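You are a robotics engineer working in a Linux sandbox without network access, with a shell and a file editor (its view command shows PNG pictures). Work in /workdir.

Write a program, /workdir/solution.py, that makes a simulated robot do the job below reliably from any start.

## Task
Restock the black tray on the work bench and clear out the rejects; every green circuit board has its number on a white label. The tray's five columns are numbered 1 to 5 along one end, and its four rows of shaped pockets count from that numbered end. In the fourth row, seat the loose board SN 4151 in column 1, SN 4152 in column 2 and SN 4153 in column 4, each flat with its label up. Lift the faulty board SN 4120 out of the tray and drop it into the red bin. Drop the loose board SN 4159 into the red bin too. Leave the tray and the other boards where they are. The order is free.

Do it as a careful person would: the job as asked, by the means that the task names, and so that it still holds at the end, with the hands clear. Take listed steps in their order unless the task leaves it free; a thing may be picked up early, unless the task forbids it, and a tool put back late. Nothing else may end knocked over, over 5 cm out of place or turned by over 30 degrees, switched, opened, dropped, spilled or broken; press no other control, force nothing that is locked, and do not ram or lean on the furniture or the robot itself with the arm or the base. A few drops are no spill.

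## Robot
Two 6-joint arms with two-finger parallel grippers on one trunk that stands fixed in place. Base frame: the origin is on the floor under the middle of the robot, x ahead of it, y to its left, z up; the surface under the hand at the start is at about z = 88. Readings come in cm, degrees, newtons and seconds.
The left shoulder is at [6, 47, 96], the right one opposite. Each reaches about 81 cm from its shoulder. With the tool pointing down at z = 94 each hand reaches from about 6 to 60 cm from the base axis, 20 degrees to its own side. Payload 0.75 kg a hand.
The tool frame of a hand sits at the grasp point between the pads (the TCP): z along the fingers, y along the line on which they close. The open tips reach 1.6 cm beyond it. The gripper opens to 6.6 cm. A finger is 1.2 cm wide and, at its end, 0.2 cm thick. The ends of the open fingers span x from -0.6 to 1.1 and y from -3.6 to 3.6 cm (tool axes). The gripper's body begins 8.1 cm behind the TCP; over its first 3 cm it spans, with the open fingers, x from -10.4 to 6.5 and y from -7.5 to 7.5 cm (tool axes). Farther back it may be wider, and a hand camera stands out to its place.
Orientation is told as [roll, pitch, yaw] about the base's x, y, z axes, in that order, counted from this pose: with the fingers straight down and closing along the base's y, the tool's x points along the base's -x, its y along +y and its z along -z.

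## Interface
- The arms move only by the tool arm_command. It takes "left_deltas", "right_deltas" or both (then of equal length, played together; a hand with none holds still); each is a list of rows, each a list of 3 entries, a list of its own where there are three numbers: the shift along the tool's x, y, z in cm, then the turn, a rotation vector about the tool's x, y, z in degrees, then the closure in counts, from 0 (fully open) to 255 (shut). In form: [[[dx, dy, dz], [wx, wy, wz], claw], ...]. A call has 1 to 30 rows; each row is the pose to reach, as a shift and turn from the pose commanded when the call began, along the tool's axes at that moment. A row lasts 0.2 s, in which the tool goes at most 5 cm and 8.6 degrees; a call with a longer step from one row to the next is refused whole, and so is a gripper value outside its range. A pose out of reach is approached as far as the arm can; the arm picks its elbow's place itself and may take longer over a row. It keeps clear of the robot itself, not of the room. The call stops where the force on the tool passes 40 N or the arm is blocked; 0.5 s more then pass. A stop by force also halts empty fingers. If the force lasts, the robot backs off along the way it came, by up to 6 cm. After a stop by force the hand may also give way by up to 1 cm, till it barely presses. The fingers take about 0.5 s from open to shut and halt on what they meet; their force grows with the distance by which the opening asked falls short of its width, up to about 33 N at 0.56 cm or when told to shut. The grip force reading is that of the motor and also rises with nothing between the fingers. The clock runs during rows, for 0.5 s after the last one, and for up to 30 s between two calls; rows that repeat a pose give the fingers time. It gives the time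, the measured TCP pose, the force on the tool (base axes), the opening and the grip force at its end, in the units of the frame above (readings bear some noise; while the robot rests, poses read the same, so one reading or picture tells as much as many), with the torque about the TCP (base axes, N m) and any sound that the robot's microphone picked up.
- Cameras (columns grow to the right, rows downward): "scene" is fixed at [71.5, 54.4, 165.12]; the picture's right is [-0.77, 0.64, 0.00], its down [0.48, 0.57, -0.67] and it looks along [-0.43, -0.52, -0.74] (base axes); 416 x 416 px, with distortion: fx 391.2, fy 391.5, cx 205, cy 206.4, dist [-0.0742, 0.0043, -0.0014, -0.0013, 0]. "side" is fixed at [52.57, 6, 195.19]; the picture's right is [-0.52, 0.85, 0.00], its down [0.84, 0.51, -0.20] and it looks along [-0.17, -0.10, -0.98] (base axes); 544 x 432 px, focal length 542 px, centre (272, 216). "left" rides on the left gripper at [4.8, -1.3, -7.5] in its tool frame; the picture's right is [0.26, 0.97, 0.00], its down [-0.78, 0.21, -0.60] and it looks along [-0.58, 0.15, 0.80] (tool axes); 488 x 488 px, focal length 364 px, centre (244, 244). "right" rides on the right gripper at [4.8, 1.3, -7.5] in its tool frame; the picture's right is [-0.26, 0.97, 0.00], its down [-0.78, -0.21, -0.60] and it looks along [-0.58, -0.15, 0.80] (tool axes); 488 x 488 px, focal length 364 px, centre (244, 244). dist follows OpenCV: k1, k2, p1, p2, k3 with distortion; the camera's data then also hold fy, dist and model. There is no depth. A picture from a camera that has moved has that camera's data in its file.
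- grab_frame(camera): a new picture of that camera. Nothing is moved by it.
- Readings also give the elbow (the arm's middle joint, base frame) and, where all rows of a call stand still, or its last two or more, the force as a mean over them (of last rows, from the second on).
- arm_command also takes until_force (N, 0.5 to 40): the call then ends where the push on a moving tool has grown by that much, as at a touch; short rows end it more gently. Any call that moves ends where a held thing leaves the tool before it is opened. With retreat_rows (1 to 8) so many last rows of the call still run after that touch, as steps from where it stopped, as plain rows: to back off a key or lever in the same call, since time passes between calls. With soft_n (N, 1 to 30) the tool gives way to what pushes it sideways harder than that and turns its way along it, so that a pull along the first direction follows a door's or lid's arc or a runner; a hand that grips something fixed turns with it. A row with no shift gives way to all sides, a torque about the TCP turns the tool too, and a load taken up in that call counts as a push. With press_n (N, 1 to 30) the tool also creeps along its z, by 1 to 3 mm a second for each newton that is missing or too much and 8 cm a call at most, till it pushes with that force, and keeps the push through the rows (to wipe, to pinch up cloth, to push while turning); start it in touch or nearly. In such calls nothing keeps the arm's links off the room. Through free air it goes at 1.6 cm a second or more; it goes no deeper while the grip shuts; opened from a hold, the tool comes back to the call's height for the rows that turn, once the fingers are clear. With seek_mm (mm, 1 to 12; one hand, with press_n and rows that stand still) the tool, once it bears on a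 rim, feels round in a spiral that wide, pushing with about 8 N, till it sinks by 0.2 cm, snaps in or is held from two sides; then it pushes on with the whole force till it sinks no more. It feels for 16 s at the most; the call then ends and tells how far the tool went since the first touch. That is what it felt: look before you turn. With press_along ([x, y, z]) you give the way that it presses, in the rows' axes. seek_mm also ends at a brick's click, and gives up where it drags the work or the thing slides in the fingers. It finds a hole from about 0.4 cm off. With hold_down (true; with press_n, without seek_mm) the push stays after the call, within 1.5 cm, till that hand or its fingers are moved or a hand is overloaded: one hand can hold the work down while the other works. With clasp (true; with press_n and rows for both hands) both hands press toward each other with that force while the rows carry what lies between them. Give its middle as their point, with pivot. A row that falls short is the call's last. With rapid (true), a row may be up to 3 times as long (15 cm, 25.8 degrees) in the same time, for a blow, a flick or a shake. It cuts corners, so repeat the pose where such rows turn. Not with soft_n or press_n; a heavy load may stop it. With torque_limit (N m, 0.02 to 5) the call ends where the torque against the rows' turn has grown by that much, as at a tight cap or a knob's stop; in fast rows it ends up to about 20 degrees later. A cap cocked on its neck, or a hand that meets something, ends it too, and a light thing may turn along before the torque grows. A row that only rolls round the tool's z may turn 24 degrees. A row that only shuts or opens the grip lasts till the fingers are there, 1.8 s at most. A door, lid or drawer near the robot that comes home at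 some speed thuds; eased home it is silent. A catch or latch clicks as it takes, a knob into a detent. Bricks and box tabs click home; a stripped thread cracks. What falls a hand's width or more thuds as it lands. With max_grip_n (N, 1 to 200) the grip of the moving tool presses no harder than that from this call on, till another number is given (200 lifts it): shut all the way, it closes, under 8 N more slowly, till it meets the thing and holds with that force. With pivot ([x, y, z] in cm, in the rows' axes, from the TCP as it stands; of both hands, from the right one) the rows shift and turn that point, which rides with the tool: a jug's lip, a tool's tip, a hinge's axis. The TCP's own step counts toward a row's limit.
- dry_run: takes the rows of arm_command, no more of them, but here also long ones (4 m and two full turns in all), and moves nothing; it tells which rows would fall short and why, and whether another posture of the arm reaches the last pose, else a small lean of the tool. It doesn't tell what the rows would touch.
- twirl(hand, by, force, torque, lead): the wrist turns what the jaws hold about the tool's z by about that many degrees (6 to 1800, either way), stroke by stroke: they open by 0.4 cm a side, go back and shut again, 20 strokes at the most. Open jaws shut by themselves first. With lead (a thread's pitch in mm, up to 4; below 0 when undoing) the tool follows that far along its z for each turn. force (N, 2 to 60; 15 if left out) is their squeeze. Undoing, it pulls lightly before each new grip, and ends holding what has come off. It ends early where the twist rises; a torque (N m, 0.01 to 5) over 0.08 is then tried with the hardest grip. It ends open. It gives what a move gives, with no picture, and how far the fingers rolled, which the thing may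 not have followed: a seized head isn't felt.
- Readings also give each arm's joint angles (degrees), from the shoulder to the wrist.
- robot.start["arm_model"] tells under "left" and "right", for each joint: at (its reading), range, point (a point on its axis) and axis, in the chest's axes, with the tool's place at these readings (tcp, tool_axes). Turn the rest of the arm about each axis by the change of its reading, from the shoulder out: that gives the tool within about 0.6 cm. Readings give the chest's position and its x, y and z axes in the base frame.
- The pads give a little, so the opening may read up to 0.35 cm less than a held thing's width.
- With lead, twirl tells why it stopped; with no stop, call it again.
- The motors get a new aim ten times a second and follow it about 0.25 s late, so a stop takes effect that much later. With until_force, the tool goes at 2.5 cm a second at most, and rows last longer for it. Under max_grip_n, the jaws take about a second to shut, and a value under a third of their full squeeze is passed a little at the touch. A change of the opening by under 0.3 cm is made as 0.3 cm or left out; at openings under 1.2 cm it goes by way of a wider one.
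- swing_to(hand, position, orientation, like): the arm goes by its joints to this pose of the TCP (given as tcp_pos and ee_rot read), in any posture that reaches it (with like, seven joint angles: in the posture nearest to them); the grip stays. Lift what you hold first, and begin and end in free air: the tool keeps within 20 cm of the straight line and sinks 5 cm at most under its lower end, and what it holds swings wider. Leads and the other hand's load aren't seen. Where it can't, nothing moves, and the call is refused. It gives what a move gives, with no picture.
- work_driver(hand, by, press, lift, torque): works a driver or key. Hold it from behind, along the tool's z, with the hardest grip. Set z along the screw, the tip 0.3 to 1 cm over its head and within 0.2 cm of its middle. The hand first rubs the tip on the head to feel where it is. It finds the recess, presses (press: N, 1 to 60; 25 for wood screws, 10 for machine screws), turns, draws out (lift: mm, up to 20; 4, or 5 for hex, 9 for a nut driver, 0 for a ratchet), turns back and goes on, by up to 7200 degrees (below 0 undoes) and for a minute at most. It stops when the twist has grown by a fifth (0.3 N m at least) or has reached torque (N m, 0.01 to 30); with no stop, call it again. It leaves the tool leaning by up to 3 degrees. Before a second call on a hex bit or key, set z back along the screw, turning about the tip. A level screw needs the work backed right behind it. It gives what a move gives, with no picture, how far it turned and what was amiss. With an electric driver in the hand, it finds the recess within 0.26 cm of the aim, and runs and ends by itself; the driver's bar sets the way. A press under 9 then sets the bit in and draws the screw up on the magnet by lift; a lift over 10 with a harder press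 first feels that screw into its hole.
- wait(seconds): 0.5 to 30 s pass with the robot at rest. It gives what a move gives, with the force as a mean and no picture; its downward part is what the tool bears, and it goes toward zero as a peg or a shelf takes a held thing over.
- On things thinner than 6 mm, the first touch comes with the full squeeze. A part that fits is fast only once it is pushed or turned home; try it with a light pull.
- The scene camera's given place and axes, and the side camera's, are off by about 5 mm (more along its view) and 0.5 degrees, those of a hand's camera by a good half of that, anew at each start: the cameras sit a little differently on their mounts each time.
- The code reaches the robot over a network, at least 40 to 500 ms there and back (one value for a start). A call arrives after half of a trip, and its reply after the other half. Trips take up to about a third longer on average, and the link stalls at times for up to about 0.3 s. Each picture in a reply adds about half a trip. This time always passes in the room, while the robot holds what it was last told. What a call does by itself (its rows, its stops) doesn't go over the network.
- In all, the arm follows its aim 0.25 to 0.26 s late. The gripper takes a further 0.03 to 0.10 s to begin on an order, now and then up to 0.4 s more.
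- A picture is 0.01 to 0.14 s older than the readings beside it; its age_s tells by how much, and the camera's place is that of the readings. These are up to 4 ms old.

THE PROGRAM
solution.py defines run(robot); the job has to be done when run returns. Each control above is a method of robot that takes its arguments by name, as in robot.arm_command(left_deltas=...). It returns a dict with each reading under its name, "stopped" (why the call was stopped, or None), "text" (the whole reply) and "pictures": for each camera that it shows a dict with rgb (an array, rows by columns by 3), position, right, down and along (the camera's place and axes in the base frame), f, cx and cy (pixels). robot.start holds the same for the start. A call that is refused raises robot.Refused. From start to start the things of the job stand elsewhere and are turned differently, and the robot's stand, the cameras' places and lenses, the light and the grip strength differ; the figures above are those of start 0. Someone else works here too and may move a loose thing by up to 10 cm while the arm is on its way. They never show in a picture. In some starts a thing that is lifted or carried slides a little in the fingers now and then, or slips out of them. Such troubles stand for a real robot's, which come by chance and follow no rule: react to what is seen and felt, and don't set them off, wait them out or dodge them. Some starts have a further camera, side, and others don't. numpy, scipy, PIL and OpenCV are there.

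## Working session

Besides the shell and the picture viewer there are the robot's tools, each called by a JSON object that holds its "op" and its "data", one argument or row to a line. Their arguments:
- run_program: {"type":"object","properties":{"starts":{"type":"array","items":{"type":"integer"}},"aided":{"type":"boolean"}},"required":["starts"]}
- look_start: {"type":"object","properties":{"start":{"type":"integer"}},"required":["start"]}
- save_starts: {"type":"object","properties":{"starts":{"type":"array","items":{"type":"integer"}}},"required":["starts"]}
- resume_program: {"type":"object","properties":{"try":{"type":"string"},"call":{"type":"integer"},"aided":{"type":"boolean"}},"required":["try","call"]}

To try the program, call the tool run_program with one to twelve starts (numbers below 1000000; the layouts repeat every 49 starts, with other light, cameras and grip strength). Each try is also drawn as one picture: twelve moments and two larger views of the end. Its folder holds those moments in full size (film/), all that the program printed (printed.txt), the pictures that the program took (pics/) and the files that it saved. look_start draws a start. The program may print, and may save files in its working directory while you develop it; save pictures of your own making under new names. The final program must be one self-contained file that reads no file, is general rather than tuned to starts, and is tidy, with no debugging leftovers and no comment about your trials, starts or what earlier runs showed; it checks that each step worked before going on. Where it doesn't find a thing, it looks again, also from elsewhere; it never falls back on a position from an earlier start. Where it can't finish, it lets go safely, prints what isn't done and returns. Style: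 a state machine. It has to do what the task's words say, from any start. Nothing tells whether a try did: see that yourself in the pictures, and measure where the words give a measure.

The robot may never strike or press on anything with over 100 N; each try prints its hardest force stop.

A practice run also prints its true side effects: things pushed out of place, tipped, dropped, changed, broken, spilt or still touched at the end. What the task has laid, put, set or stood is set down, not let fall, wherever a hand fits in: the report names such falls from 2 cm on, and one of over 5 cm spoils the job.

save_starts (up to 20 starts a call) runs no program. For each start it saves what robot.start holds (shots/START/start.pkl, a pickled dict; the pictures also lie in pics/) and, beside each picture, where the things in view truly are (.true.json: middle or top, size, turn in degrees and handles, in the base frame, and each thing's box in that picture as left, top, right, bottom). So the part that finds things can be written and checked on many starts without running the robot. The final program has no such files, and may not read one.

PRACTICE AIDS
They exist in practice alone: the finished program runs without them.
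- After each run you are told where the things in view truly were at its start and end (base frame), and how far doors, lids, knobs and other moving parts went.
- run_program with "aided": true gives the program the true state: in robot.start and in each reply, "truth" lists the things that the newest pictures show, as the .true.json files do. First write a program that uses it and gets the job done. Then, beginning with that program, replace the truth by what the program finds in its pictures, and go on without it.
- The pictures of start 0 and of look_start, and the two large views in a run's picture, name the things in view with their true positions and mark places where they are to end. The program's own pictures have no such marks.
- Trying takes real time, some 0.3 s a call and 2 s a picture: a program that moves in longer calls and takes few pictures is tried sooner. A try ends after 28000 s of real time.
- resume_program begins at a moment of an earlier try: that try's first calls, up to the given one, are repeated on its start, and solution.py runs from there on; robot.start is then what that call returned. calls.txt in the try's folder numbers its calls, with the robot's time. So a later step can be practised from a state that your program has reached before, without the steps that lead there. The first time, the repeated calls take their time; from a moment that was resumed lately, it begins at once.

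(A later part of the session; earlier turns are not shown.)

```bash
cd /workdir && wc -l src/*.py dev/*.py && cat src/00_head.py src/10_geom.py src/50_arm.py
```

```text
    24 src/00_head.py
   104 src/10_geom.py
   113 src/20_view.py
    57 src/25_hand.py
    57 src/28_label.py
   156 src/30_board.py
    92 src/40_tray.py
    74 src/45_bin.py
   216 src/50_arm.py
   182 src/60_scene.py
    94 src/65_grip.py
   462 src/70_job.py
    34 dev/core.py
   117 dev/debug.py
    20 dev/e1.py
    29 dev/e2.py
    33 dev/e3.py
     4 dev/ed.py
    39 dev/explib.py
    22 dev/layouts.py
    34 dev/mkboard.py
    47 dev/mkboard2.py
    22 dev/mkboard3.py
    12 dev/mkdata.py
     9 dev/sb.py
    22 dev/show.py
    12 dev/t1.py
    18 dev/t10.py
    10 dev/t11.py
    24 dev/t12.py
    23 dev/t13.py
    20 dev/t14.py
    12 dev/t15.py
    13 dev/t16.py
    20 dev/t17.py
     6 dev/t18.py
    20 dev/t19.py
    37 dev/t2.py
    14 dev/t20.py
    15 dev/t21.py
    23 dev/t22.py
    25 dev/t23.py
     8 dev/t24.py
    17 dev/t3.py
    19 dev/t4.py
    22 dev/t5.py
    11 dev/t6.py
    26 dev/t7.py
    56 dev/t8.py
    11 dev/t9.py
  2537 total
"""Restocks the tray with three circuit boards and drops two rejects into the red bin.

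The hand cameras find everything. The tray's pockets also serve to calibrate the arms' joints. Boards are held by their
connector, and each one is steered into its pocket with pictures that show the board and the pocket's rim together.
"""
import base64
import itertools
import math
from collections import namedtuple

import cv2
import numpy as np
from scipy.optimize import least_squares, minimize
from scipy.spatial.transform import Rotation

BIN = 'bin'
# Each board's number, whether it begins in the tray, and where it belongs: a pocket (row, column) or the bin.
ORDERS = [(4151, False, (4, 1)), (4152, False, (4, 2)), (4153, False, (4, 4)), (4159, False, BIN), (4120, True, BIN)]
BENCH = 88.0


class Setback(Exception):
    """A step didn't work."""

# ---------------------------------------------------------------- geometry (cm, degrees)

def pose(R=None, p=(0, 0, 0)):
    T = np.eye(4)
    T[:3, :3] = np.eye(3) if R is None else R
    T[:3, 3] = p
    return T


def inv(T):
    return pose(T[:3, :3].T, -T[:3, :3].T @ T[:3, 3])


def apply(T, points):
    return np.asarray(points, float) @ T[:3, :3].T + T[:3, 3]


def turn(vector):
    """Rotation matrix of a rotation vector in degrees."""
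    return cv2.Rodrigues(np.radians(np.asarray(vector, float)))[0]


def turn_vector(R):
    return Rotation.from_matrix(R[:3, :3]).as_rotvec(degrees=True)


def twist(v):
    """Pose of a small motion: three shifts, three turns in radians."""
    return pose(cv2.Rodrigues(np.asarray(v[3:6], float))[0], v[:3])


def flat(x, y, z, yaw):
    return pose(turn((0, 0, yaw)), (x, y, z))


def raised(T, height):
    return pose(T[:3, :3], T[:3, 3] + (0, 0, height))


def between(A, B, share):
    return pose(A[:3, :3] @ turn(share * turn_vector(A[:3, :3].T @ B[:3, :3])), A[:3, 3] + share * (B[:3, 3] - A[:3, 3]))


def rotation_of(axes):
    """The rotation whose x, y and z axes are these rounded rows."""
    u, _, v = np.linalg.svd(np.array(axes, float).T)
    return u @ v


def yaw_of(T):
    return math.degrees(math.atan2(T[1, 0], T[0, 0]))


def tilt_of(T):
    return math.degrees(math.acos(np.clip(T[2, 2], -1, 1)))


def wrap(angle):
    return (angle + 180) % 360 - 180


def gap(A, B):
    """Distance and angle between two poses."""
    return np.linalg.norm(A[:3, 3] - B[:3, 3]), np.linalg.norm(turn_vector(A[:3, :3].T @ B[:3, :3]))


def box_corners(x0, x1, y0, y1, z0, z1):
    return np.array([(x, y, z) for x in (x0, x1) for y in (y0, y1) for z in (z0, z1)], float)


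def beyond(*excess):
    """Distance from a region, given by how much points exceed each of its bounds; below zero inside it."""
    excess = np.array(excess)
    return np.linalg.norm(np.maximum(excess, 0), axis=0) + np.minimum(excess.max(axis=0), 0)


def box_distance(points, *bounds):
    """Distance of points from a box, or from a rectangle if there are only four bounds."""
    return beyond(*(np.maximum(low - x, x - high) for x, low, high in zip(np.transpose(points), bounds[::2], bounds[1::2])))


def wall_distance(points, outer, inner, top):
    """The least distance of points from the walls of an open box, on that side of them where the lowest point is."""
    flat_points = np.abs(points[:, :2])
    if np.all(flat_points[points[:, 2].argmin()] < np.add(outer, inner) / 2):
        beside = -beyond(*(flat_points - inner).T)
    else:
        beside = beyond(*(flat_points - outer).T)
    return beyond(beside, points[:, 2] - top).min()


def level_distance(a, b):
    return math.hypot(a[0] - b[0], a[1] - b[1])


def blur(image, sigma):
    return cv2.GaussianBlur(image, (0, 0), sigma) if sigma > 0.3 else image


def fill_hull(mask, pixels, value):
    pixels = np.clip(np.asarray(pixels), -1e4, 1e4)
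    cv2.fillConvexPoly(mask, cv2.convexHull(np.round(pixels * 16).astype(np.int32)), value, shift=4)


# ---------------------------------------------------------------- an arm

JOINTS = [0, 1, 3, 4, 5, 6]
SLACK = np.array([0.2, 0.9, 0.3, 0.2, 0.2, 0.2])           # how far friction makes a joint trail its command
JITTER = np.array([0.12, 0.25, 0.2, 0.15, 0.15, 0.15])     # how unevenly it follows a small step
ERROR_WEIGHTS = np.array([1, 1, 0.7, 2.5, 2.5, 4.5])       # per cm of shift and per radian of turn
REACH, FULL_REACH = 58.8, 60.0                             # from the shoulder to the wrist: as planned, and at most
CRUISE = BENCH + 9.5                                       # nothing that travels is lower than this
ROW_SHIFT, ROW_TURN = 2.2, 5.0


class Arm:
    """Moves one arm. Joint angles are as read; poses are true ones, with the joints' offsets allowed for."""

    def __init__(self, robot, name):
        self.robot, self.name, self.side = robot, name, 1 if name == 'left' else -1
        start, model = robot.start, robot.start['arm_model'][name]
        chest = pose(rotation_of(start['chest axes']), start['chest position'])
        axes = np.array(model['axis'])[JOINTS] @ chest[:3, :3].T
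        self.axes = axes / np.linalg.norm(axes, axis=1, keepdims=True)
        self.points = apply(chest, np.array(model['point'])[JOINTS])
        self.zero = np.array(model['at'])[JOINTS]
        self.zero_pose = chest @ pose(rotation_of(model['tool_axes']), model['tcp'])
        self.limits = np.array(model['range'])[JOINTS] + (4, -4)
        self.shoulder = self.points[1]
        self.offsets, self.slack = np.zeros(6), np.zeros(6)
        self.mount = MOUNTS[name]
        self.claw = round(255 * (1 - min(start[name + '_opening'] / FULL_OPENING, 1)))
        self.load = None        # pose of the held board in the tool frame
        self.cruise = CRUISE
        self.read(start)

    def read(self, reply):
        """Takes in a reply; the finely read TCP makes up for the rounding of the joint angles."""
        joints = np.array(reply[self.name + '_joint angles'])[JOINTS]
        T, J = self.chain(joints)
        self.joints = joints + J[:3].T @ np.linalg.solve(J[:3] @ J[:3].T + 0.02 * np.eye(3),
                                                         reply[self.name + '_tcp_pos'] - T[:3, 3])
        self.opening = reply[self.name + '_opening']

    # -- kinematics

    def chain(self, angles):
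        """The tool's pose, and its shift and turn (radians) for a degree of each joint."""
        T, axes, points = np.eye(4), np.zeros((6, 3)), np.zeros((6, 3))
        for k, (axis, point) in enumerate(zip(self.axes, self.points)):
            axes[k], points[k] = T[:3, :3] @ axis, apply(T, point)
            R = turn(axis * (angles[k] - self.zero[k]))
            T = T @ pose(R, point - R @ point)
        T = T @ self.zero_pose
        return T, np.radians(np.c_[np.cross(axes, T[:3, 3] - points), axes].T)

    def tool_at(self, joints):
        return self.chain(joints + self.offsets)[0]

    @property
    def tool(self):
        return self.tool_at(self.joints)

    def solve(self, goal, joints=None):
        """Joint angles for a pose, nearest to the given ones if any; None where the joints can't get there."""
        fresh = joints is None
        if fresh:
            now, wanted = (apply(T, WRIST) - self.shoulder for T in (self.zero_pose, goal))
            swing = wrap(math.degrees(math.atan2(wanted[1], wanted[0]) - math.atan2(now[1], now[0])))
            joints = np.array([self.zero[0] + swing * self.axes[0, 2], 15, 70, 0, 95, 0])
            T, J = self.chain(joints)
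            joints[5] = yaw_of(inv(T) @ goal) * np.sign(J[3:, 5] @ T[:3, 2])
        for _ in range(30):
            T, J = self.chain(joints + self.offsets)
            error = np.r_[goal[:3, 3] - T[:3, 3], np.radians(turn_vector(goal[:3, :3] @ T[:3, :3].T))]
            step = np.linalg.lstsq(J, error, rcond=1e-6)[0]
            joints = joints + step / max(1, np.abs(step).max() / 15)
            if np.abs(step).max() < 0.02:
                joints = wrap(joints) if fresh else joints
                margin = 0 if fresh else 3.5
                return joints if np.all((joints > self.limits[:, 0] - margin) & (joints < self.limits[:, 1] + margin)) else None
        return None

    def solve_about(self, goal):
        """Like solve, but with a small turn about the fingers where the last joint is at its end."""
        solutions = (self.solve(goal @ flat(0, 0, 0, yaw)) for yaw in (0, 5, -5, 10, -10))
        return next((joints for joints in solutions if joints is not None), None)

    def stretch(self, T):
        return np.linalg.norm(apply(T, WRIST) - self.shoulder)

    def within_reach(self, T, reach=REACH):
        """The pose, leant about the TCP as far as needed to bring the wrist within reach."""
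        for _ in range(25):
            excess = self.stretch(T) - reach
            if excess < 0.01:
                break
            axis = np.cross(T[:3, 2], apply(T, WRIST) - self.shoulder)
            T = pose(turn(axis / np.linalg.norm(axis) * min(2.8 * excess, 5)) @ T[:3, :3], T[:3, 3])
        return T

    def aloft(self, T):
        """The pose, raised until the hand and its load are above everything on the bench."""
        points = hand_points(self.opening)
        if self.load is not None:
            points = np.vstack([points, apply(self.load, BOARD_BOX)])
        for _ in range(3):
            T = self.within_reach(T)
            T = raised(T, max(0, self.cruise - apply(T, points)[:, 2].min()))
        return self.within_reach(T)

    # -- motion

    def command(self, rows):
        try:
            reply = self.robot.arm_command(**{self.name + '_deltas': rows})
        except self.robot.Refused as refusal:
            raise Setback(f'the {self.name} arm refused a move: {refusal}')
        self.read(reply)
        if reply['stopped']:
            self.slack = np.zeros(6)
            raise Setback(f'the {self.name} arm was stopped: {reply["stopped"]}')
        if self.load is not None and self.opening < EMPTY:
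            raise Setback('the board has slipped out of the fingers')

    def play(self, path):
        """One call through these joint angles, each joint commanded ahead by its slack."""
        origin = inv(self.chain(self.joints + self.slack)[0])
        poses, slack = [np.eye(4)], self.slack
        for before, joints in zip([self.joints, *path], path):
            slack = np.clip(slack + 15 * (joints - before), -SLACK, SLACK)
            last, T = poses[-1], origin @ self.chain(joints + slack)[0]
            count = math.ceil(max(np.divide(gap(last, T), (4.5, 8))) + 1e-9)
            poses += [between(last, T, (k + 1) / count) for k in range(count)]
        self.command([[T[:3, 3].tolist(), turn_vector(T).tolist(), self.claw] for T in poses[1:] + poses[-1:] * 2])
        self.slack = path[-1] + slack - self.joints
        if gap(self.tool, self.tool_at(path[-1]))[0] > 2.5:
            raise Setback(f'the {self.name} arm fell short')
        self.slack = np.clip(self.slack, -SLACK, SLACK)

    def follow(self, path, pace=1.0):
        """Goes through these joint angles, easing in and out."""
        if any(joints is None for joints in path):
            raise Setback(f'the way is out of the {self.name} arm\'s reach')
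        path = np.array([self.joints, *path])
        poses = [self.tool_at(joints) for joints in path]
        lengths = np.cumsum([0] + [max(np.divide(gap(A, B), (ROW_SHIFT, ROW_TURN))) / pace + 1e-6
                                   for A, B in zip(poses, poses[1:])])
        if lengths[-1] < 0.1:
            return
        parts = math.ceil(lengths[-1] / 15)
        for part in range(parts):
            u = np.linspace(0, 1, math.ceil(1.5 * lengths[-1] / parts) + 2)[1:]
            at = (part + u * u * (3 - 2 * u)) * lengths[-1] / parts
            self.play(np.array([np.interp(at, lengths, column) for column in path.T]).T)

    def move(self, goal, pace=1.0):
        """Goes straight to a pose."""
        start, path = self.tool, [self.joints]
        count = math.ceil(max(np.divide(gap(start, goal), (1.5, 4))) + 1e-9)
        for k in range(count):
            if path[-1] is not None:
                path.append(self.solve(self.within_reach(between(start, goal, (k + 1) / count), FULL_REACH), path[-1]))
        self.follow(path[1:], pace)

    def rise(self):
        self.move(self.aloft(self.tool), 0.6)

    def travel(self, goal):
        """Goes straight up, across above everything on the bench, and to the pose above `goal`."""
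        goal = self.aloft(goal)
        last = self.solve_about(goal)
        if last is None:
            raise Setback(f'the place is out of the {self.name} arm\'s reach')
        self.rise()
        start, path = self.tool[:3, 3], []
        for share in np.linspace(0, 1, 21)[1:]:
            joints = self.joints + share * (last - self.joints)
            path.append(self.solve(self.aloft(pose(self.tool_at(joints)[:3, :3], start + share * (goal[:3, 3] - start))), joints))
        self.follow(path)

    def miss(self, goal, focus):
        """The weighted error from the goal at the point `focus` of the tool, and how each joint changes it."""
        T, J = self.chain(self.joints + self.offsets)
        J[:3] += np.cross(J[3:].T, T[:3, :3] @ focus).T
        error = np.r_[apply(goal, focus) - apply(T, focus), np.radians(turn_vector(goal[:3, :3] @ T[:3, :3].T))]
        return error * ERROR_WEIGHTS, J * ERROR_WEIGHTS[:, None]

    def nudge(self, goal, focus):
        """One small step toward the goal, with only those joints whose move gains more than its jitter costs."""
        error, J = self.miss(goal, focus)
        best, least = None, error @ error
        for chosen in map(np.array, itertools.product((False, True), repeat=6)):
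            if chosen.any():
                step = np.zeros(6)
                step[chosen] = np.linalg.lstsq(J[:, chosen], error, rcond=None)[0]
                noise = chosen * (JITTER + 0.15 * np.abs(np.sign(step) * SLACK - self.slack))
                cost = np.sum((error - J @ step) ** 2) + np.sum((J * noise) ** 2)
                if cost < least and np.abs(step).max() < 6:
                    best, least = step, cost
        if best is not None:
            rows = math.ceil(np.linalg.norm(error) / 0.25)
            self.play([self.joints + best * (k + 1) / rows for k in range(rows)])
        return best is not None

    def settle(self, goal, focus, tolerance):
        """Goes straight to a pose nearby and corrects what friction leaves."""
        goal = self.within_reach(goal, FULL_REACH)
        if np.linalg.norm(self.miss(goal, focus)[0]) > 1.3:
            self.move(goal, 0.5)
        for _ in range(6):
            if np.linalg.norm(self.miss(goal, focus)[0]) < tolerance or not self.nudge(goal, focus):
                break

    def set_opening(self, width):
        claw = round(255 * (1 - width / FULL_OPENING))
        if claw != self.claw:
            self.claw = claw
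            self.command([[[0, 0, 0], [0, 0, 0], claw]] * 4)
```

```bash
cd /workdir && cat src/65_grip.py src/40_tray.py
```

```text
# ---------------------------------------------------------------- grips

Way = namedtuple('Way', 'yaw width cost')       # the tool's yaw in the board's frame, and the width between the fingers
Grip = namedtuple('Grip', 'cost arm way tool opening')

GRIP_POINT = np.array([-3.415, -0.92, 0.45])    # where the fingertips go, in the board's frame
WAYS = [Way(-90, 1.71, 0), Way(90, 1.71, 7), Way(0, 3.57, 9), Way(180, 3.57, 10)]
RELEASE_GAP = 0.22
# A grip's shape: lean, tip, the two fingers' gaps and their rise. What is best, how much a change counts, and the limits.
SHAPE, SHAPE_SCALE = np.array([0, 0, 0.6, 0.6, 0]), np.array([18, 7, 0.25, 0.25, 0.1])
SHAPE_LIMITS = [(-42, 35), (-15, 15), (0.15, 0.7), (0.15, 0.7), (-0.1, 0.35)]
# Room from the walls and from the insert, the height of the gripper's body, and reach to spare.
ROOM_WANTED, ROOM_NEEDED = np.array([1.0, 0.08, 8.0, 0.5]), np.array([-0.2, -0.12, 4.8, -0.4])
ROOM_SCALE = np.array([0.25, 0.06, 1.5, 0.25])


def grip_pose(way, shape, skew=0):
    """The tool's pose in the frame of a board that it takes by the connector, and the opening for that.

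    The fingers lean along their faces and stay so in the grip; the skew and half the tip vanish as they close."""
    lean, tip, *gaps, rise = shape
    R = downward(lean, 0) @ turn((tip, 0, 0)) @ turn((0, 0, skew))
    across = box_corners(-0.7, 0.7, -way.width / 2, way.width / 2, 0, 0.75) @ R[:, 1]
    low, high = across.min() - gaps[0], across.max() + gaps[1]
    return flat(*GRIP_POINT + (0, 0, rise), way.yaw) @ pose(R, R @ ((0, (low + high) / 2, 0) - TIP)), high - low


def backed(T, distance):
    """A board's pose, shifted along its normal."""
    return T @ flat(0, 0, distance, 0)


def room(scene, arm, tool, opening):
    points = apply(tool, hand_points(opening))
    return np.array([scene.wall_room(points), insert_distance(apply(inv(scene.tray), points)),
                     points[:len(BODY), 2].min() - scene.bench, REACH - arm.stretch(raised(tool, 2.5))])


def shape_grip(scene, arm, way, board, target):
    """The best grip of this way on a board at this pose that also suits its pose at the target (if any); or None."""
    def poses(shape, skew=0):
        tool, opening = grip_pose(way, shape, skew)
        needed = [(board @ tool, opening)]
        if tilt_of(board) > 8:
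            needed.append((backed(board, 2.8) @ tool, opening))
        if target is not None:
            held = grip_pose(way, (shape[0], 0.45 * shape[1], 0, 0, shape[4]))[0]
            needed.append((raised(target, 1.2) @ held, way.width + 2 * RELEASE_GAP))
        return needed

    def cost(shape):
        tool, opening = grip_pose(way, shape)
        tips = apply(tool, [finger_points(opening, side, FINGER_CORNERS[:4]) for side in (-1, 1)])[..., 2]
        lacking = [np.maximum(ROOM_WANTED - room(scene, arm, *needed), 0) / ROOM_SCALE for needed in poses(shape)]
        faults = np.r_[(shape - SHAPE) / SHAPE_SCALE, np.maximum(0.3 - shape[2:4], 0) / 0.07, max(0.15 - tips.min(), 0) / 0.05,
                       max(tips.mean(axis=1).max() - 0.75, 0) / 0.05, np.concatenate(lacking)]
        return way.cost + faults @ faults
    shape = SHAPE
    for size in (1, -0.5):
        simplex = shape - size * np.vstack([np.zeros(5), np.diag(SHAPE_SCALE * (1, -1, 1, 1, -1))])
        shape = minimize(cost, shape, method='Nelder-Mead', bounds=SHAPE_LIMITS,
                         options={'initial_simplex': simplex, 'xatol': 0.5, 'fatol': 0.03, 'maxfev': 200}).x
    for skew in (0, 6, -6, 12, -12):        # helps where the last joint is at its end
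        if all(np.all(room(scene, arm, T, width) > ROOM_NEEDED) and arm.solve(T) is not None for T, width in poses(shape, skew)):
            return Grip(cost(shape) + (skew / 7) ** 2, arm, way, *grip_pose(way, shape, skew))
    return None


def plan_grip(scene, arms, board, target, failures=()):
    """The best grip of any of these arms, or None. Ways that have failed count as worse."""
    best = None
    for way, arm in itertools.product(WAYS, arms):
        penalty = 12 * failures.count(way)
        near = all(arm.stretch(T @ grip_pose(way, SHAPE)[0]) < REACH + 14 for T in (board, target) if T is not None)
        if near and (best is None or way.cost + penalty < best.cost):
            grip = shape_grip(scene, arm, way, board, target)
            if grip and (best is None or grip.cost + penalty < best.cost):
                best = grip._replace(cost=grip.cost + penalty)
    return best


def place_in_bin(scene, arm, load):
    """The tool's pose that holds a board low in the middle of the bin, or None."""
    points = np.vstack([BOARD_BOX, apply(inv(load), hand_points(4)[len(BODY):])])
    points = points[points[:, 2] < 3.5]
    middle = (points.min(axis=0) + points.max(axis=0)) / 2
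    options = []
    for yaw in (0, 180, 12, -12, 168, 192):
        tool = arm.within_reach(scene.bin @ flat(0, 0, 2.7, yaw) @ flat(-middle[0], -middle[1], 0, 0) @ inv(load))
        tool = raised(tool, max(scene.bench + 2.3 - apply(tool @ load, BOARD_BOX)[:, 2].min(), 0))
        joints = arm.solve(tool)
        if joints is not None and tilt_of(tool @ load) < 35:
            options.append((abs(joints[5] - arm.joints[5]) + 8 * tilt_of(tool @ load) + 200 * bool(yaw % 180), tool))
    return min(options, key=lambda option: option[0])[1] if options else None


# ---------------------------------------------------------------- the tray
# Tray frame: origin in the middle of the insert's top, x toward the numbered end, y toward column 5.

POCKETS = [(row, column) for row in range(1, 5) for column in range(1, 6)]
INSERT_HEIGHT = 4.35
SEAT_DEPTH = 1.09
TRAY_OUTER, TRAY_INNER, TRAY_RIM = (29.0, 21.0), (27.3, 19.3), 3.2
POCKET_OUTLINE = [[(-4.9, -2.6), (-4.9, -2.0)], [(-4.95, -1.87), (-5.25, -1.77), (-5.5, -1.4), (-5.55, -1.0), (-5.5, -0.6),
                  (-5.25, -0.23), (-4.95, -0.13)], [(-4.9, 0.0), (-4.9, 0.7)], [(-4.35, 1.24), (-1.8, 1.24)],
                  [(-1.68, 1.35), (-1.68, 2.6)], [(-1.1, 3.15), (4.35, 3.15)], [(4.9, 2.6), (4.9, -2.6)],
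                  [(4.35, -3.15), (-4.35, -3.15)]]


def pocket_middle(row, column):
    return np.transpose([16.2 - 11.2 * (row - 1), 7.35 * (column - 3), 0 * row])


def seat(row, column):
    """Pose of a seated board in the tray's frame."""
    return pose(None, pocket_middle(row, column) - (0, 0, SEAT_DEPTH))


def insert_distance(points):
    """The least distance of points (tray frame) from the insert with its pockets."""
    row = np.clip(np.round(1 + (16.2 - points[:, 0]) / 11.2), 1, 4)
    column = np.clip(np.round(3 + points[:, 1] / 7.35), 1, 5)
    x, y = (points - pocket_middle(row, column))[:, :2].T
    beside = [-box_distance(np.c_[x, y], -4.9, 4.9, -3.15, 1.24), -box_distance(np.c_[x, y], -1.68, 4.9, -3.15, 3.15),
              0.8 - np.hypot(x + 4.65, y + 1), beyond(*(np.abs(points[:, :2]) - TRAY_OUTER).T)]
    return beyond(np.max(beside, axis=0), points[:, 2]).min()


def pocket_edges(cells):
    """Points and tangents on the rims of these pockets."""
    points, tangents = [], []
    for line in POCKET_OUTLINE:
        line = np.c_[line, np.zeros(len(line))]
        for a, b in zip(line, line[1:]):
            n = max(1, round(np.linalg.norm(b - a) / 0.35))
            points += [a + (k + 0.5) / n * (b - a) for k in range(n)]
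            tangents += [(a - b) / np.linalg.norm(b - a)] * n
    return np.vstack([points + pocket_middle(*cell) for cell in cells]), np.vstack([tangents] * len(cells))


def spread(point, shift, angle):
    """Covariance of a pose that is uncertain by `shift` cm and `angle` degrees about this point of its frame."""
    lever = np.eye(6)
    lever[:3, 3:] = np.cross(np.eye(3), point)
    return lever @ np.diag([shift ** 2] * 3 + [math.radians(angle) ** 2] * 3) @ lever.T


def fit_pockets(view, T, cells, reaches, covariance):
    """Fits pocket rims, starting from the tray's pose T (camera frame) with this covariance.

    Gives the pose, for each pocket the number of points looked for and found, and the new covariance."""
    points, tangents = pocket_edges(cells)

    def shown(T):
        P = apply(T, points)
        at = view.pixels(P)
        ok = (P[:, 2] > 3) & view.inside(at, 6) & (np.linalg.norm(P, axis=1) < min(60, 2.6 * inv(T)[2, 3]))
        ok[ok] = view.clear[at[ok, 1].astype(int), at[ok, 0].astype(int)] > 0
        return ok
    image = view.features[..., 0] - 12 * np.maximum(view.features[..., 1] - 0.02, 0)
    prior = np.linalg.inv(covariance)
    T, looked, found, information = fit_edges(view, image, T, points, tangents, reaches, (T, prior), shown)
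    return T, *(a.reshape(len(cells), -1).sum(axis=1) for a in (looked, found)), np.linalg.inv(prior + information / 4)


def find_tray(view, sightings, expected=None):
    """The tray's pose (camera frame), from a board in one of its pockets and the extent of the pockets' lattice.

    A roughly expected pose helps where the picture shows too little of the lattice's ends."""
    cells = [(row, column) for row in range(-3, 6) for column in range(-4, 7)]
    for sighting in sorted(sightings, key=lambda s: s.pose[2, 3] / s.share):
        T = sighting.pose @ inv(seat(1, 1))
        for span, reaches in ((0, (5, 3)), (1, (7, 4)), (2, (7, 4)), (5, (5, 3))):
            near = [cell for cell in cells if max(abs(cell[0] - 1), abs(cell[1] - 1)) <= span]
            T, looked, found, _ = fit_pockets(view, T, near, reaches, spread(pocket_middle(1, 1), 0.5, 1))
            if found[near.index((1, 1))] < max(20, 0.5 * looked[near.index((1, 1))]):
                break
        else:
            support = dict(zip(cells, found - 0.35 * looked))
            scores = {p: sum(support[r - p[0] + 1, c - p[1] + 1] for r, c in POCKETS) for p in POCKETS}
            for pocket in POCKETS if expected is not None else ():
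                scores[pocket] += 40 * (gap(expected @ seat(*pocket), sighting.pose)[0] < 3.5)
            second, best = sorted(POCKETS, key=scores.get)[-2:]
            if scores[best] > 100 and scores[best] - scores[second] > 25:
                return T @ seat(1, 1) @ inv(seat(*best))
    return None
```

```bash
cd /workdir && sed -n 1,420p src/70_job.py
```

```text
# ---------------------------------------------------------------- views

# Rays of a hand's camera that pass the fingers, and that also pass a held board.
ABOVE_FINGERS, BESIDE_LOAD = (0, -0.38, 1), (-0.3, -0.45, 1)
# Poses that show the fingers against the bench: x, y on the arm's own side, pitch, and yaw toward that side.
BACKDROPS = [(32, 42, 0, 0), (30, 44, 20, 35), (25, 48, 20, 0), (34, 36, 20, -35), (36, 52, 10, 60), (24, 36, 10, -20)]
# Views of the tray that calibrate an arm: x and height in the tray's frame, pitch and yaw.
TRAY_VIEWS = [(-18, 14, 28, 0), (-18, 12, 15, -45), (-19, 10, 0, -90), (-14, 16, 22, -80), (-22, 20, 12, 15),
              (-20, 16, 20, -25), (-16, 13, 10, -65), (-22, 12, 10, 0)]
# Places from which the bench is searched, in the tray's frame, on each arm's side.
LOOKOUTS = [(-16, 30), (-16, 43), (-4, 34), (-28, 34), (-20, 9), (-4, 9), (-4, 50), (-28, 52), (-36, 10)]
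# Views round the place where a board was last: shift in x and y, and yaw.
TRAIL = [(0, 0, -90), (0, 0, 0), (0, 0, 70), (0, 9, -90), (0, -9, -90), (9, 0, 0), (-9, 0, 0)]


def viewpoint(arm, point, z, yaw, ray):
    """A pose of the tool whose camera, at the height z, has the point on this ray; or as near to that as can be."""
    for pitch in (20, 10, 0):
        R = downward(pitch, yaw)
        for _ in range(4):
            sight = R @ arm.mount[:3, :3] @ ray
            position = point + sight * (z - point[2]) / min(sight[2], -0.5) - R @ arm.mount[:3, 3]
            out = (position - arm.shoulder) * (1, 1, 0)
            position += out * (np.clip(np.linalg.norm(out), 22, 62) / np.linalg.norm(out) - 1)
            T = arm.aloft(pose(R, position))
            R = T[:3, :3]
        if arm.solve_about(T) is not None:
            break
    return T


# ---------------------------------------------------------------- the job

MAX_TRIES, MAX_VISITS, MAX_MISHAPS, MAX_SETBACKS = 10, 3, 3, 30
NEARBY = 14.0


class Order:
    def __init__(self, number, from_tray, destination):
        self.number, self.from_tray, self.destination = number, from_tray, destination
        self.done = self.reviewed = False
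        self.board = self.home = self.lost_at = None
        self.tries, self.failures = 0, []

    def __str__(self):
        if self.destination == BIN:
            return f'SN {self.number} into the bin'
        return f'SN {self.number} into row {self.destination[0]}, column {self.destination[1]}'


class Job:
    """The state machine: each state is a method that returns the next one."""

    def __init__(self, robot):
        self.arms = [Arm(robot, 'left'), Arm(robot, 'right')]
        self.scene = Scene(robot, self.arms)
        self.orders = [Order(*order) for order in ORDERS]
        self.arm = self.order = self.board = self.grip = None
        self.preview = None                     # the tray as it was seen from above the pocket
        self.lookouts = []                      # views still to be taken of the whole bench,
        self.trail, self.trail_at = [], None    # and round the place where a board was lost
        self.setbacks, self.mishaps, self.calibrated = 0, 0, False

    def run(self):
        state = self.make_room
        while state:
            try:
                state = state()
            except Setback as setback:
                print(f'Setback in {state.__name__}: {setback}')
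                self.setbacks += 1
                state = self.recover if self.setbacks < MAX_SETBACKS + 5 else None
        undone = [str(order) for order in self.orders if not order.done]
        print('Not done: ' + '; '.join(undone) if undone else 'The job is done.')

    # -- helpers

    def park(self, arm):
        arm.travel(pose(downward(0, 0), (32, arm.side * 42, BENCH + 23)))

    def use(self, arm):
        """Makes this arm the working one; the other gets out of its way. Both keep above all known boards."""
        tops = [apply(board.pose, BOARD_BOX)[:, 2].max() for board in self.scene.boards if not board.missing]
        for each in self.arms:
            each.cruise = max([CRUISE - 2] + tops) + 2
        if self.arm not in (None, arm):
            self.park(self.arm)
        self.arm = arm
        return arm

    def nearest_arm(self, point):
        return min(self.arms, key=lambda arm: np.linalg.norm(arm.shoulder - point))

    def look_from(self, arm, T):
        self.use(arm).travel(T)
        return self.scene.look(arm)

    def look_at(self, arm, point, z, yaw):
        """A picture of this point from the height z, with the fingers out of the way if they are empty."""
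        self.use(arm).rise()
        if arm.load is None:
            arm.set_opening(FULL_OPENING)
        return self.look_from(arm, viewpoint(arm, point, z, yaw, ABOVE_FINGERS if arm.load is None else BESIDE_LOAD))

    def survey(self, point, yaw, height=33):
        """Looks down at this point from high up, with the nearer arm, and takes in all that is there."""
        arm = self.nearest_arm(point)
        self.scene.scan(arm, self.look_at(arm, point, self.scene.bench + height, yaw))

    def measure_bin(self, arm, yaw=0):
        """Looks at the bin from more and more sides until its pose is certain."""
        scene, views = self.scene, []
        for offset, height in ((0, 32), (-90, 32), (70, 32), (-45, 37)):
            views.append(self.look_at(arm, scene.bin[:3, 3] + (0, 0, BIN_HEIGHT), scene.bench + height, yaw + offset))
            if scene.spot_bin(views):
                return True
        return False

    def start_trail(self, point):
        self.trail_at = np.array([point[0], point[1], self.scene.bench + 3])
        self.trail = list(TRAIL)

    def lose(self, point):
        """The board has left the fingers above this point; what lay round there has to be seen anew."""
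        scene, self.arm.load = self.scene, None
        scene.boards = [board for board in scene.boards if level_distance(board.place, point) > NEARBY]
        self.order.lost_at = point
        self.start_trail(point)

    def open_orders(self):
        return [order for order in self.orders if not order.done and order.tries < MAX_TRIES]

    def seat_of(self, order):
        return None if order.destination == BIN else self.scene.tray @ seat(*order.destination)

    # -- states: getting ready

    def make_room(self):
        for arm in self.arms:
            arm.set_opening(FULL_OPENING)
            self.park(arm)
        return self.check_cameras

    def check_cameras(self):
        """Finds each camera's place on its hand."""
        for arm in self.arms:
            for x, y, pitch, yaw in BACKDROPS:
                if arm in self.scene.open_views:
                    arm.travel(pose(downward(pitch, arm.side * yaw), (x, arm.side * y, BENCH + 23)))
                    self.scene.look(arm)
        return self.locate_tray

    def locate_tray(self):
        for x, y, yaw in itertools.product((32, 42), (10, -10, 25, -25), (0, -40)):
            arm = self.arms[y < 0]
            view = self.look_from(arm, pose(downward(10, yaw), (x, y, BENCH + 27)))
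            self.scene.search_tray(arm, view, self.scene.search(view))
            if self.scene.tray_seen:
                return self.calibrate
        print('The tray was not found.')
        return self.finish

    def calibrate(self):
        """Shows the tray to each arm in several postures, then looks over both sides of the bench."""
        scene = self.scene
        for arm in sorted(self.arms, key=lambda arm: arm is not self.arm):
            for x, height, pitch, yaw in TRAY_VIEWS:
                if sum(fix.arm is arm for fix in scene.tray_fixes) < 5:
                    view = self.look_from(arm, pose(downward(pitch, yaw), apply(scene.tray, (x, 3 + 9 * arm.side, height))))
                    if not scene.tray_seen:
                        scene.search_tray(arm, view, scene.search(view))
                    if scene.tray_seen:
                        scene.tray_fixes.append(scene.tray_fix)
                        scene.calibrate()
            if sum(fix.arm is arm for fix in scene.tray_fixes) < 3 and self.setbacks < 3:
                raise Setback(f'the {arm.name} camera saw too little of the tray')
        self.calibrated = True
        self.lookouts = [(apply(scene.tray, (x, side * y, 0)), yaw)
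                         for yaw in (0, -50) for x, y in LOOKOUTS for side in (1, -1)]
        side = self.arm.side
        for y in (33 * side, -33 * side, -11 * side):
            self.survey(apply(scene.tray, (-14, y, 0)), 0)
        return self.choose

    # -- states: finding the next board

    def urgency(self, board, orders):
        """How soon this board deserves a close look (least first); None if it doesn't."""
        scene, place = self.scene, board.place
        if board.visits >= MAX_VISITS or board.number not in [None] + [order.number for order in orders]:
            return None
        pocket = scene.pocket_of(board)
        if self.trail:
            away = level_distance(place, self.trail_at)
            return away if away < NEARBY and not (board.missing or board.visits or pocket and self.trail == TRAIL[1:]) else None
        if board.number is None and not any(o.lost_at is not None and level_distance(o.lost_at, place) < NEARBY for o in orders):
            if scene.in_bin(board) or pocket and not any(order.from_tray or pocket == order.destination for order in orders):
                return None
        arm = self.nearest_arm(place)
        return 100 * (pocket is not None) + 60 * (arm is not self.arm) + 150 * board.missing + level_distance(place, arm.shoulder)

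    def choose(self):
        scene, orders = self.scene, self.open_orders()
        if not orders:
            return self.review
        if not scene.bin_sure and self.lookouts and not self.trail:
            return self.search
        ranked = [(urgency, board) for board in scene.boards if (urgency := self.urgency(board, orders)) is not None]
        if ranked and self.trail != TRAIL:
            self.board = min(ranked, key=lambda entry: entry[0])[1]
            return self.inspect
        return self.seek if self.trail else self.search if self.lookouts else self.review

    def seek(self):
        """Looks round the place where a board was lost."""
        x, y, yaw = self.trail.pop(0)
        self.survey(self.trail_at + (x, y, 0), yaw, 28)
        return self.choose

    def search(self):
        """Looks over another part of the bench, or again at a bin that was seen only in part."""
        scene = self.scene
        if scene.bin is not None and not scene.bin_sure:
            if self.measure_bin(self.nearest_arm(scene.bin[:3, 3])):
                return self.choose
            scene.bin = None
        self.survey(*self.lookouts.pop(0))
        return self.choose

    def inspect(self):
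        """Reads the board's label from above."""
        scene, board = self.scene, self.board
        arm = self.use(self.nearest_arm(board.place))
        yaw = yaw_of(board.pose) - 90 + (0, 30, -30)[board.visits]
        board.visits += 1
        view = self.look_at(arm, board.place, arm.cruise + 10.3, yaw)
        if not scene.watch(arm, view, board):
            board.missing = True
            scene.scan(arm, view)
            if board.missing and board.visits == 1 and not self.trail:
                self.start_trail(board.place)
            return self.choose
        order = next((order for order in self.open_orders() if order.number == board.number), None)
        if order is None:
            return self.choose
        self.order, self.trail, board.visits = order, [], 0
        order.board, order.from_tray, order.lost_at = board, False, None
        scene.boards = [other for other in scene.boards if other.number != order.number] + [board]
        order.done = scene.in_bin(board) if order.destination == BIN else scene.seated(board, order.destination)
        return self.choose if order.done else self.prepare

    # -- states: picking

    def prepare(self):
        """Looks at the board's destination while the hand is still empty, and chooses the arm and the grip."""
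        scene, order, arms = self.scene, self.order, self.arms
        order.tries += 1
        if order.destination == BIN:
            if scene.bin is None or not self.measure_bin(self.nearest_arm(scene.bin[:3, 3])):
                raise Setback('the bin is not in sight')
            arms = [arm for arm in arms if place_in_bin(scene, arm, inv(grip_pose(WAYS[0], SHAPE)[0])) is not None]
        self.grip = plan_grip(scene, arms, self.board.pose, self.seat_of(order), order.failures)
        if self.grip is None:
            order.tries += 2
            raise Setback('no grip suits both the board and its destination')
        if order.destination != BIN:
            self.view_pocket(self.grip.arm, self.grip.tool)
            view = self.look_from(self.arm, self.seat_of(order) @ self.grip.tool)
            self.preview = scene.tray_fix, scene.tray_covariance
            if scene.pocket_of(self.board) != order.destination and level_distance(self.board.place, self.seat_of(order)[:3, 3]) > 9:
                if view.green_area(self.seat_of(order), 4.2, 2.5) > 5:
                    scene.scan(self.arm, view)
                    raise Setback('the pocket is not empty')
        return self.approach

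    def view_pocket(self, arm, hold):
        """Measures the tray from above the order's pocket; `hold` is the tool's pose in the board's frame."""
        for height, offset in ((13, 0), (17, 25), (21, -25)):
            target = self.seat_of(self.order)
            view = self.look_at(arm, target[:3, 3], CRUISE + height, yaw_of(target @ hold) + 180 + offset)
            if not self.scene.tray_seen:
                self.scene.search_tray(arm, view, self.scene.search(view))
            if self.scene.tray_seen:
                return
        raise Setback('the pocket is not in sight')

    def approach(self):
        """Brings the fingers over the connector."""
        board, planned = self.board, self.board.pose
        arm = self.use(self.grip.arm)
        arm.set_opening(self.grip.opening)
        view = self.look_from(arm, backed(planned, 2.8) @ self.grip.tool)
        if not self.scene.watch(arm, view, board) or np.any(np.greater(gap(planned, board.pose), (1.2, 9))):
            raise Setback('the board is no longer where it was')
        return self.take

    def take(self):
        """Lowers the fingers round the connector, checking by eye at each stage, and closes them."""
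        scene, arm, board, order, grip = self.scene, self.arm, self.board, self.order, self.grip
        planned = board.pose
        order.failures.append(grip.way)
        for distance, tolerance in ((2.8, 0.5), (1.1, 0.16), (0, 0.2)):
            for attempt in range(5):
                arm.settle(backed(board.pose, distance) @ grip.tool, TIP, tolerance / 2)
                if not scene.watch(arm, scene.look(arm), board) or np.any(np.greater(gap(planned, board.pose), (1.2, 10))):
                    if distance > 1:
                        order.failures.pop()
                    raise Setback('the board has moved')
                error = arm.miss(arm.within_reach(backed(board.pose, distance) @ grip.tool, FULL_REACH), TIP)[0]
                if np.linalg.norm(error) < tolerance * (1 + 0.25 * attempt):
                    break
            else:
                raise Setback('the fingers do not get to the connector')
        if board.number != order.number:
            raise Setback('the label reads differently from close by')
        if order.home is None:
            order.home = board.pose
        arm.set_opening(0)
        if abs(arm.opening - grip.way.width) > 0.5:
            raise Setback(f'the fingers closed to {arm.opening} cm')
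        order.failures.pop()
        scene.boards.remove(board)
        arm.load, self.mishaps = inv(arm.tool) @ board.pose, 0
        return self.lift

    def lift(self):
        arm = self.arm
        arm.move(raised(arm.tool, 2), 0.3)
        self.scene.look(arm)
        return self.carry_to_bin if self.order.destination == BIN else self.carry_to_pocket

    # -- states: seating

    def carry_to_pocket(self):
        scene, arm = self.scene, self.arm
        if self.mishaps:
            self.view_pocket(arm, inv(arm.load))
        else:
            scene.tray_fix, scene.tray_covariance = self.preview
        self.use(arm).travel(self.seat_of(self.order) @ inv(arm.load))
        scene.look(arm)
        return self.insert

    def steer(self, target, height, tolerance):
        """Moves the held board to this height over the pose target(), looks, and gives its corners' errors."""
        arm = self.arm
        arm.settle(raised(target(), height) @ inv(arm.load), arm.load[:3, 3], tolerance)
        self.scene.look(arm)
        return apply(inv(raised(target(), height)) @ arm.tool @ arm.load, BOARD_CORNERS) - BOARD_CORNERS

    def insert(self):
        """Lines the board up with the pocket's rim, then lowers it as far as the fingers have room."""
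        scene, arm, opening = self.scene, self.arm, self.grip.way.width + 2 * RELEASE_GAP

        def target():
            return self.seat_of(self.order) @ flat(0.08, 0, 0, 0)
        for lowest in np.arange(-0.05, 1.0, 0.1):
            if np.all(room(scene, arm, raised(target(), lowest) @ inv(arm.load), opening) > ROOM_NEEDED - (0, 0.03, 1, 1)):
                break
        else:
            self.mishaps = MAX_MISHAPS
            raise Setback('the board is held in a way that does not suit the pocket')
        stages = [(3.2, 0.5, 0.6, 0.3), (1.8, 0.1, 0.35, 0.08), (0.7, 0.45, 0.4, 0.2), (lowest, 0.5, 0.3, 0.15)]
        for height, sideways, upright, tolerance in stages:
            for attempt in range(0 if height < lowest else 6 if height > 1 else 2):
                errors = np.abs(self.steer(target, height, tolerance))
                if errors[:, :2].max() < sideways + 0.02 * attempt and errors[:, 2].max() < upright + 0.05 * attempt:
                    break
                if attempt == (5 if height > 1 else 1):
                    raise Setback('the board does not go into the pocket')
        return self.release

    def let_go(self, gap_each_side):
        """Opens the fingers a little and lifts them clear."""
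        arm = self.arm
        self.board.fix = Fix(arm, arm.joints, inv(arm.mount) @ arm.load)
        self.scene.boards.append(self.board)
        arm.load = None
        arm.set_opening(self.grip.way.width + 2 * gap_each_side)
        arm.move(raised(arm.tool, 2), 0.3)
        arm.rise()

    def release(self):
        scene, arm = self.scene, self.arm
        self.let_go(RELEASE_GAP)
        if not scene.watch(arm, scene.look(arm), self.board) or not scene.seated(self.board, self.order.destination):
            raise Setback('the board is not seen to be seated')
        self.order.done = True
        return self.choose

    # -- states: discarding

    def place_in_bin(self):
        goal = place_in_bin(self.scene, self.arm, self.arm.load)
        if goal is None:
            raise Setback('the bin is out of reach')
        return goal

    def carry_to_bin(self):
        scene, arm = self.scene, self.arm
        if not bin_is_at(self.look_from(arm, self.place_in_bin()), scene.bin):
            if not self.measure_bin(arm, yaw_of(arm.tool) + 180):
                raise Setback('the bin is not in sight')
            arm.travel(self.place_in_bin())
        return self.drop

    def drop(self):
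        scene, arm = self.scene, self.arm
        arm.settle(self.place_in_bin(), TIP, 0.5)
        self.let_go(0.5)
        scene.boards.remove(self.board)
        if scene.look(arm).green_area(raised(scene.bin, 1), *BIN_INNER) < 8:
            self.lose(scene.bin[:3, 3])
            raise Setback('the board is not seen in the bin')
        self.order.done = True
        return self.choose

    # -- states: trouble and the end

    def recover(self):
```

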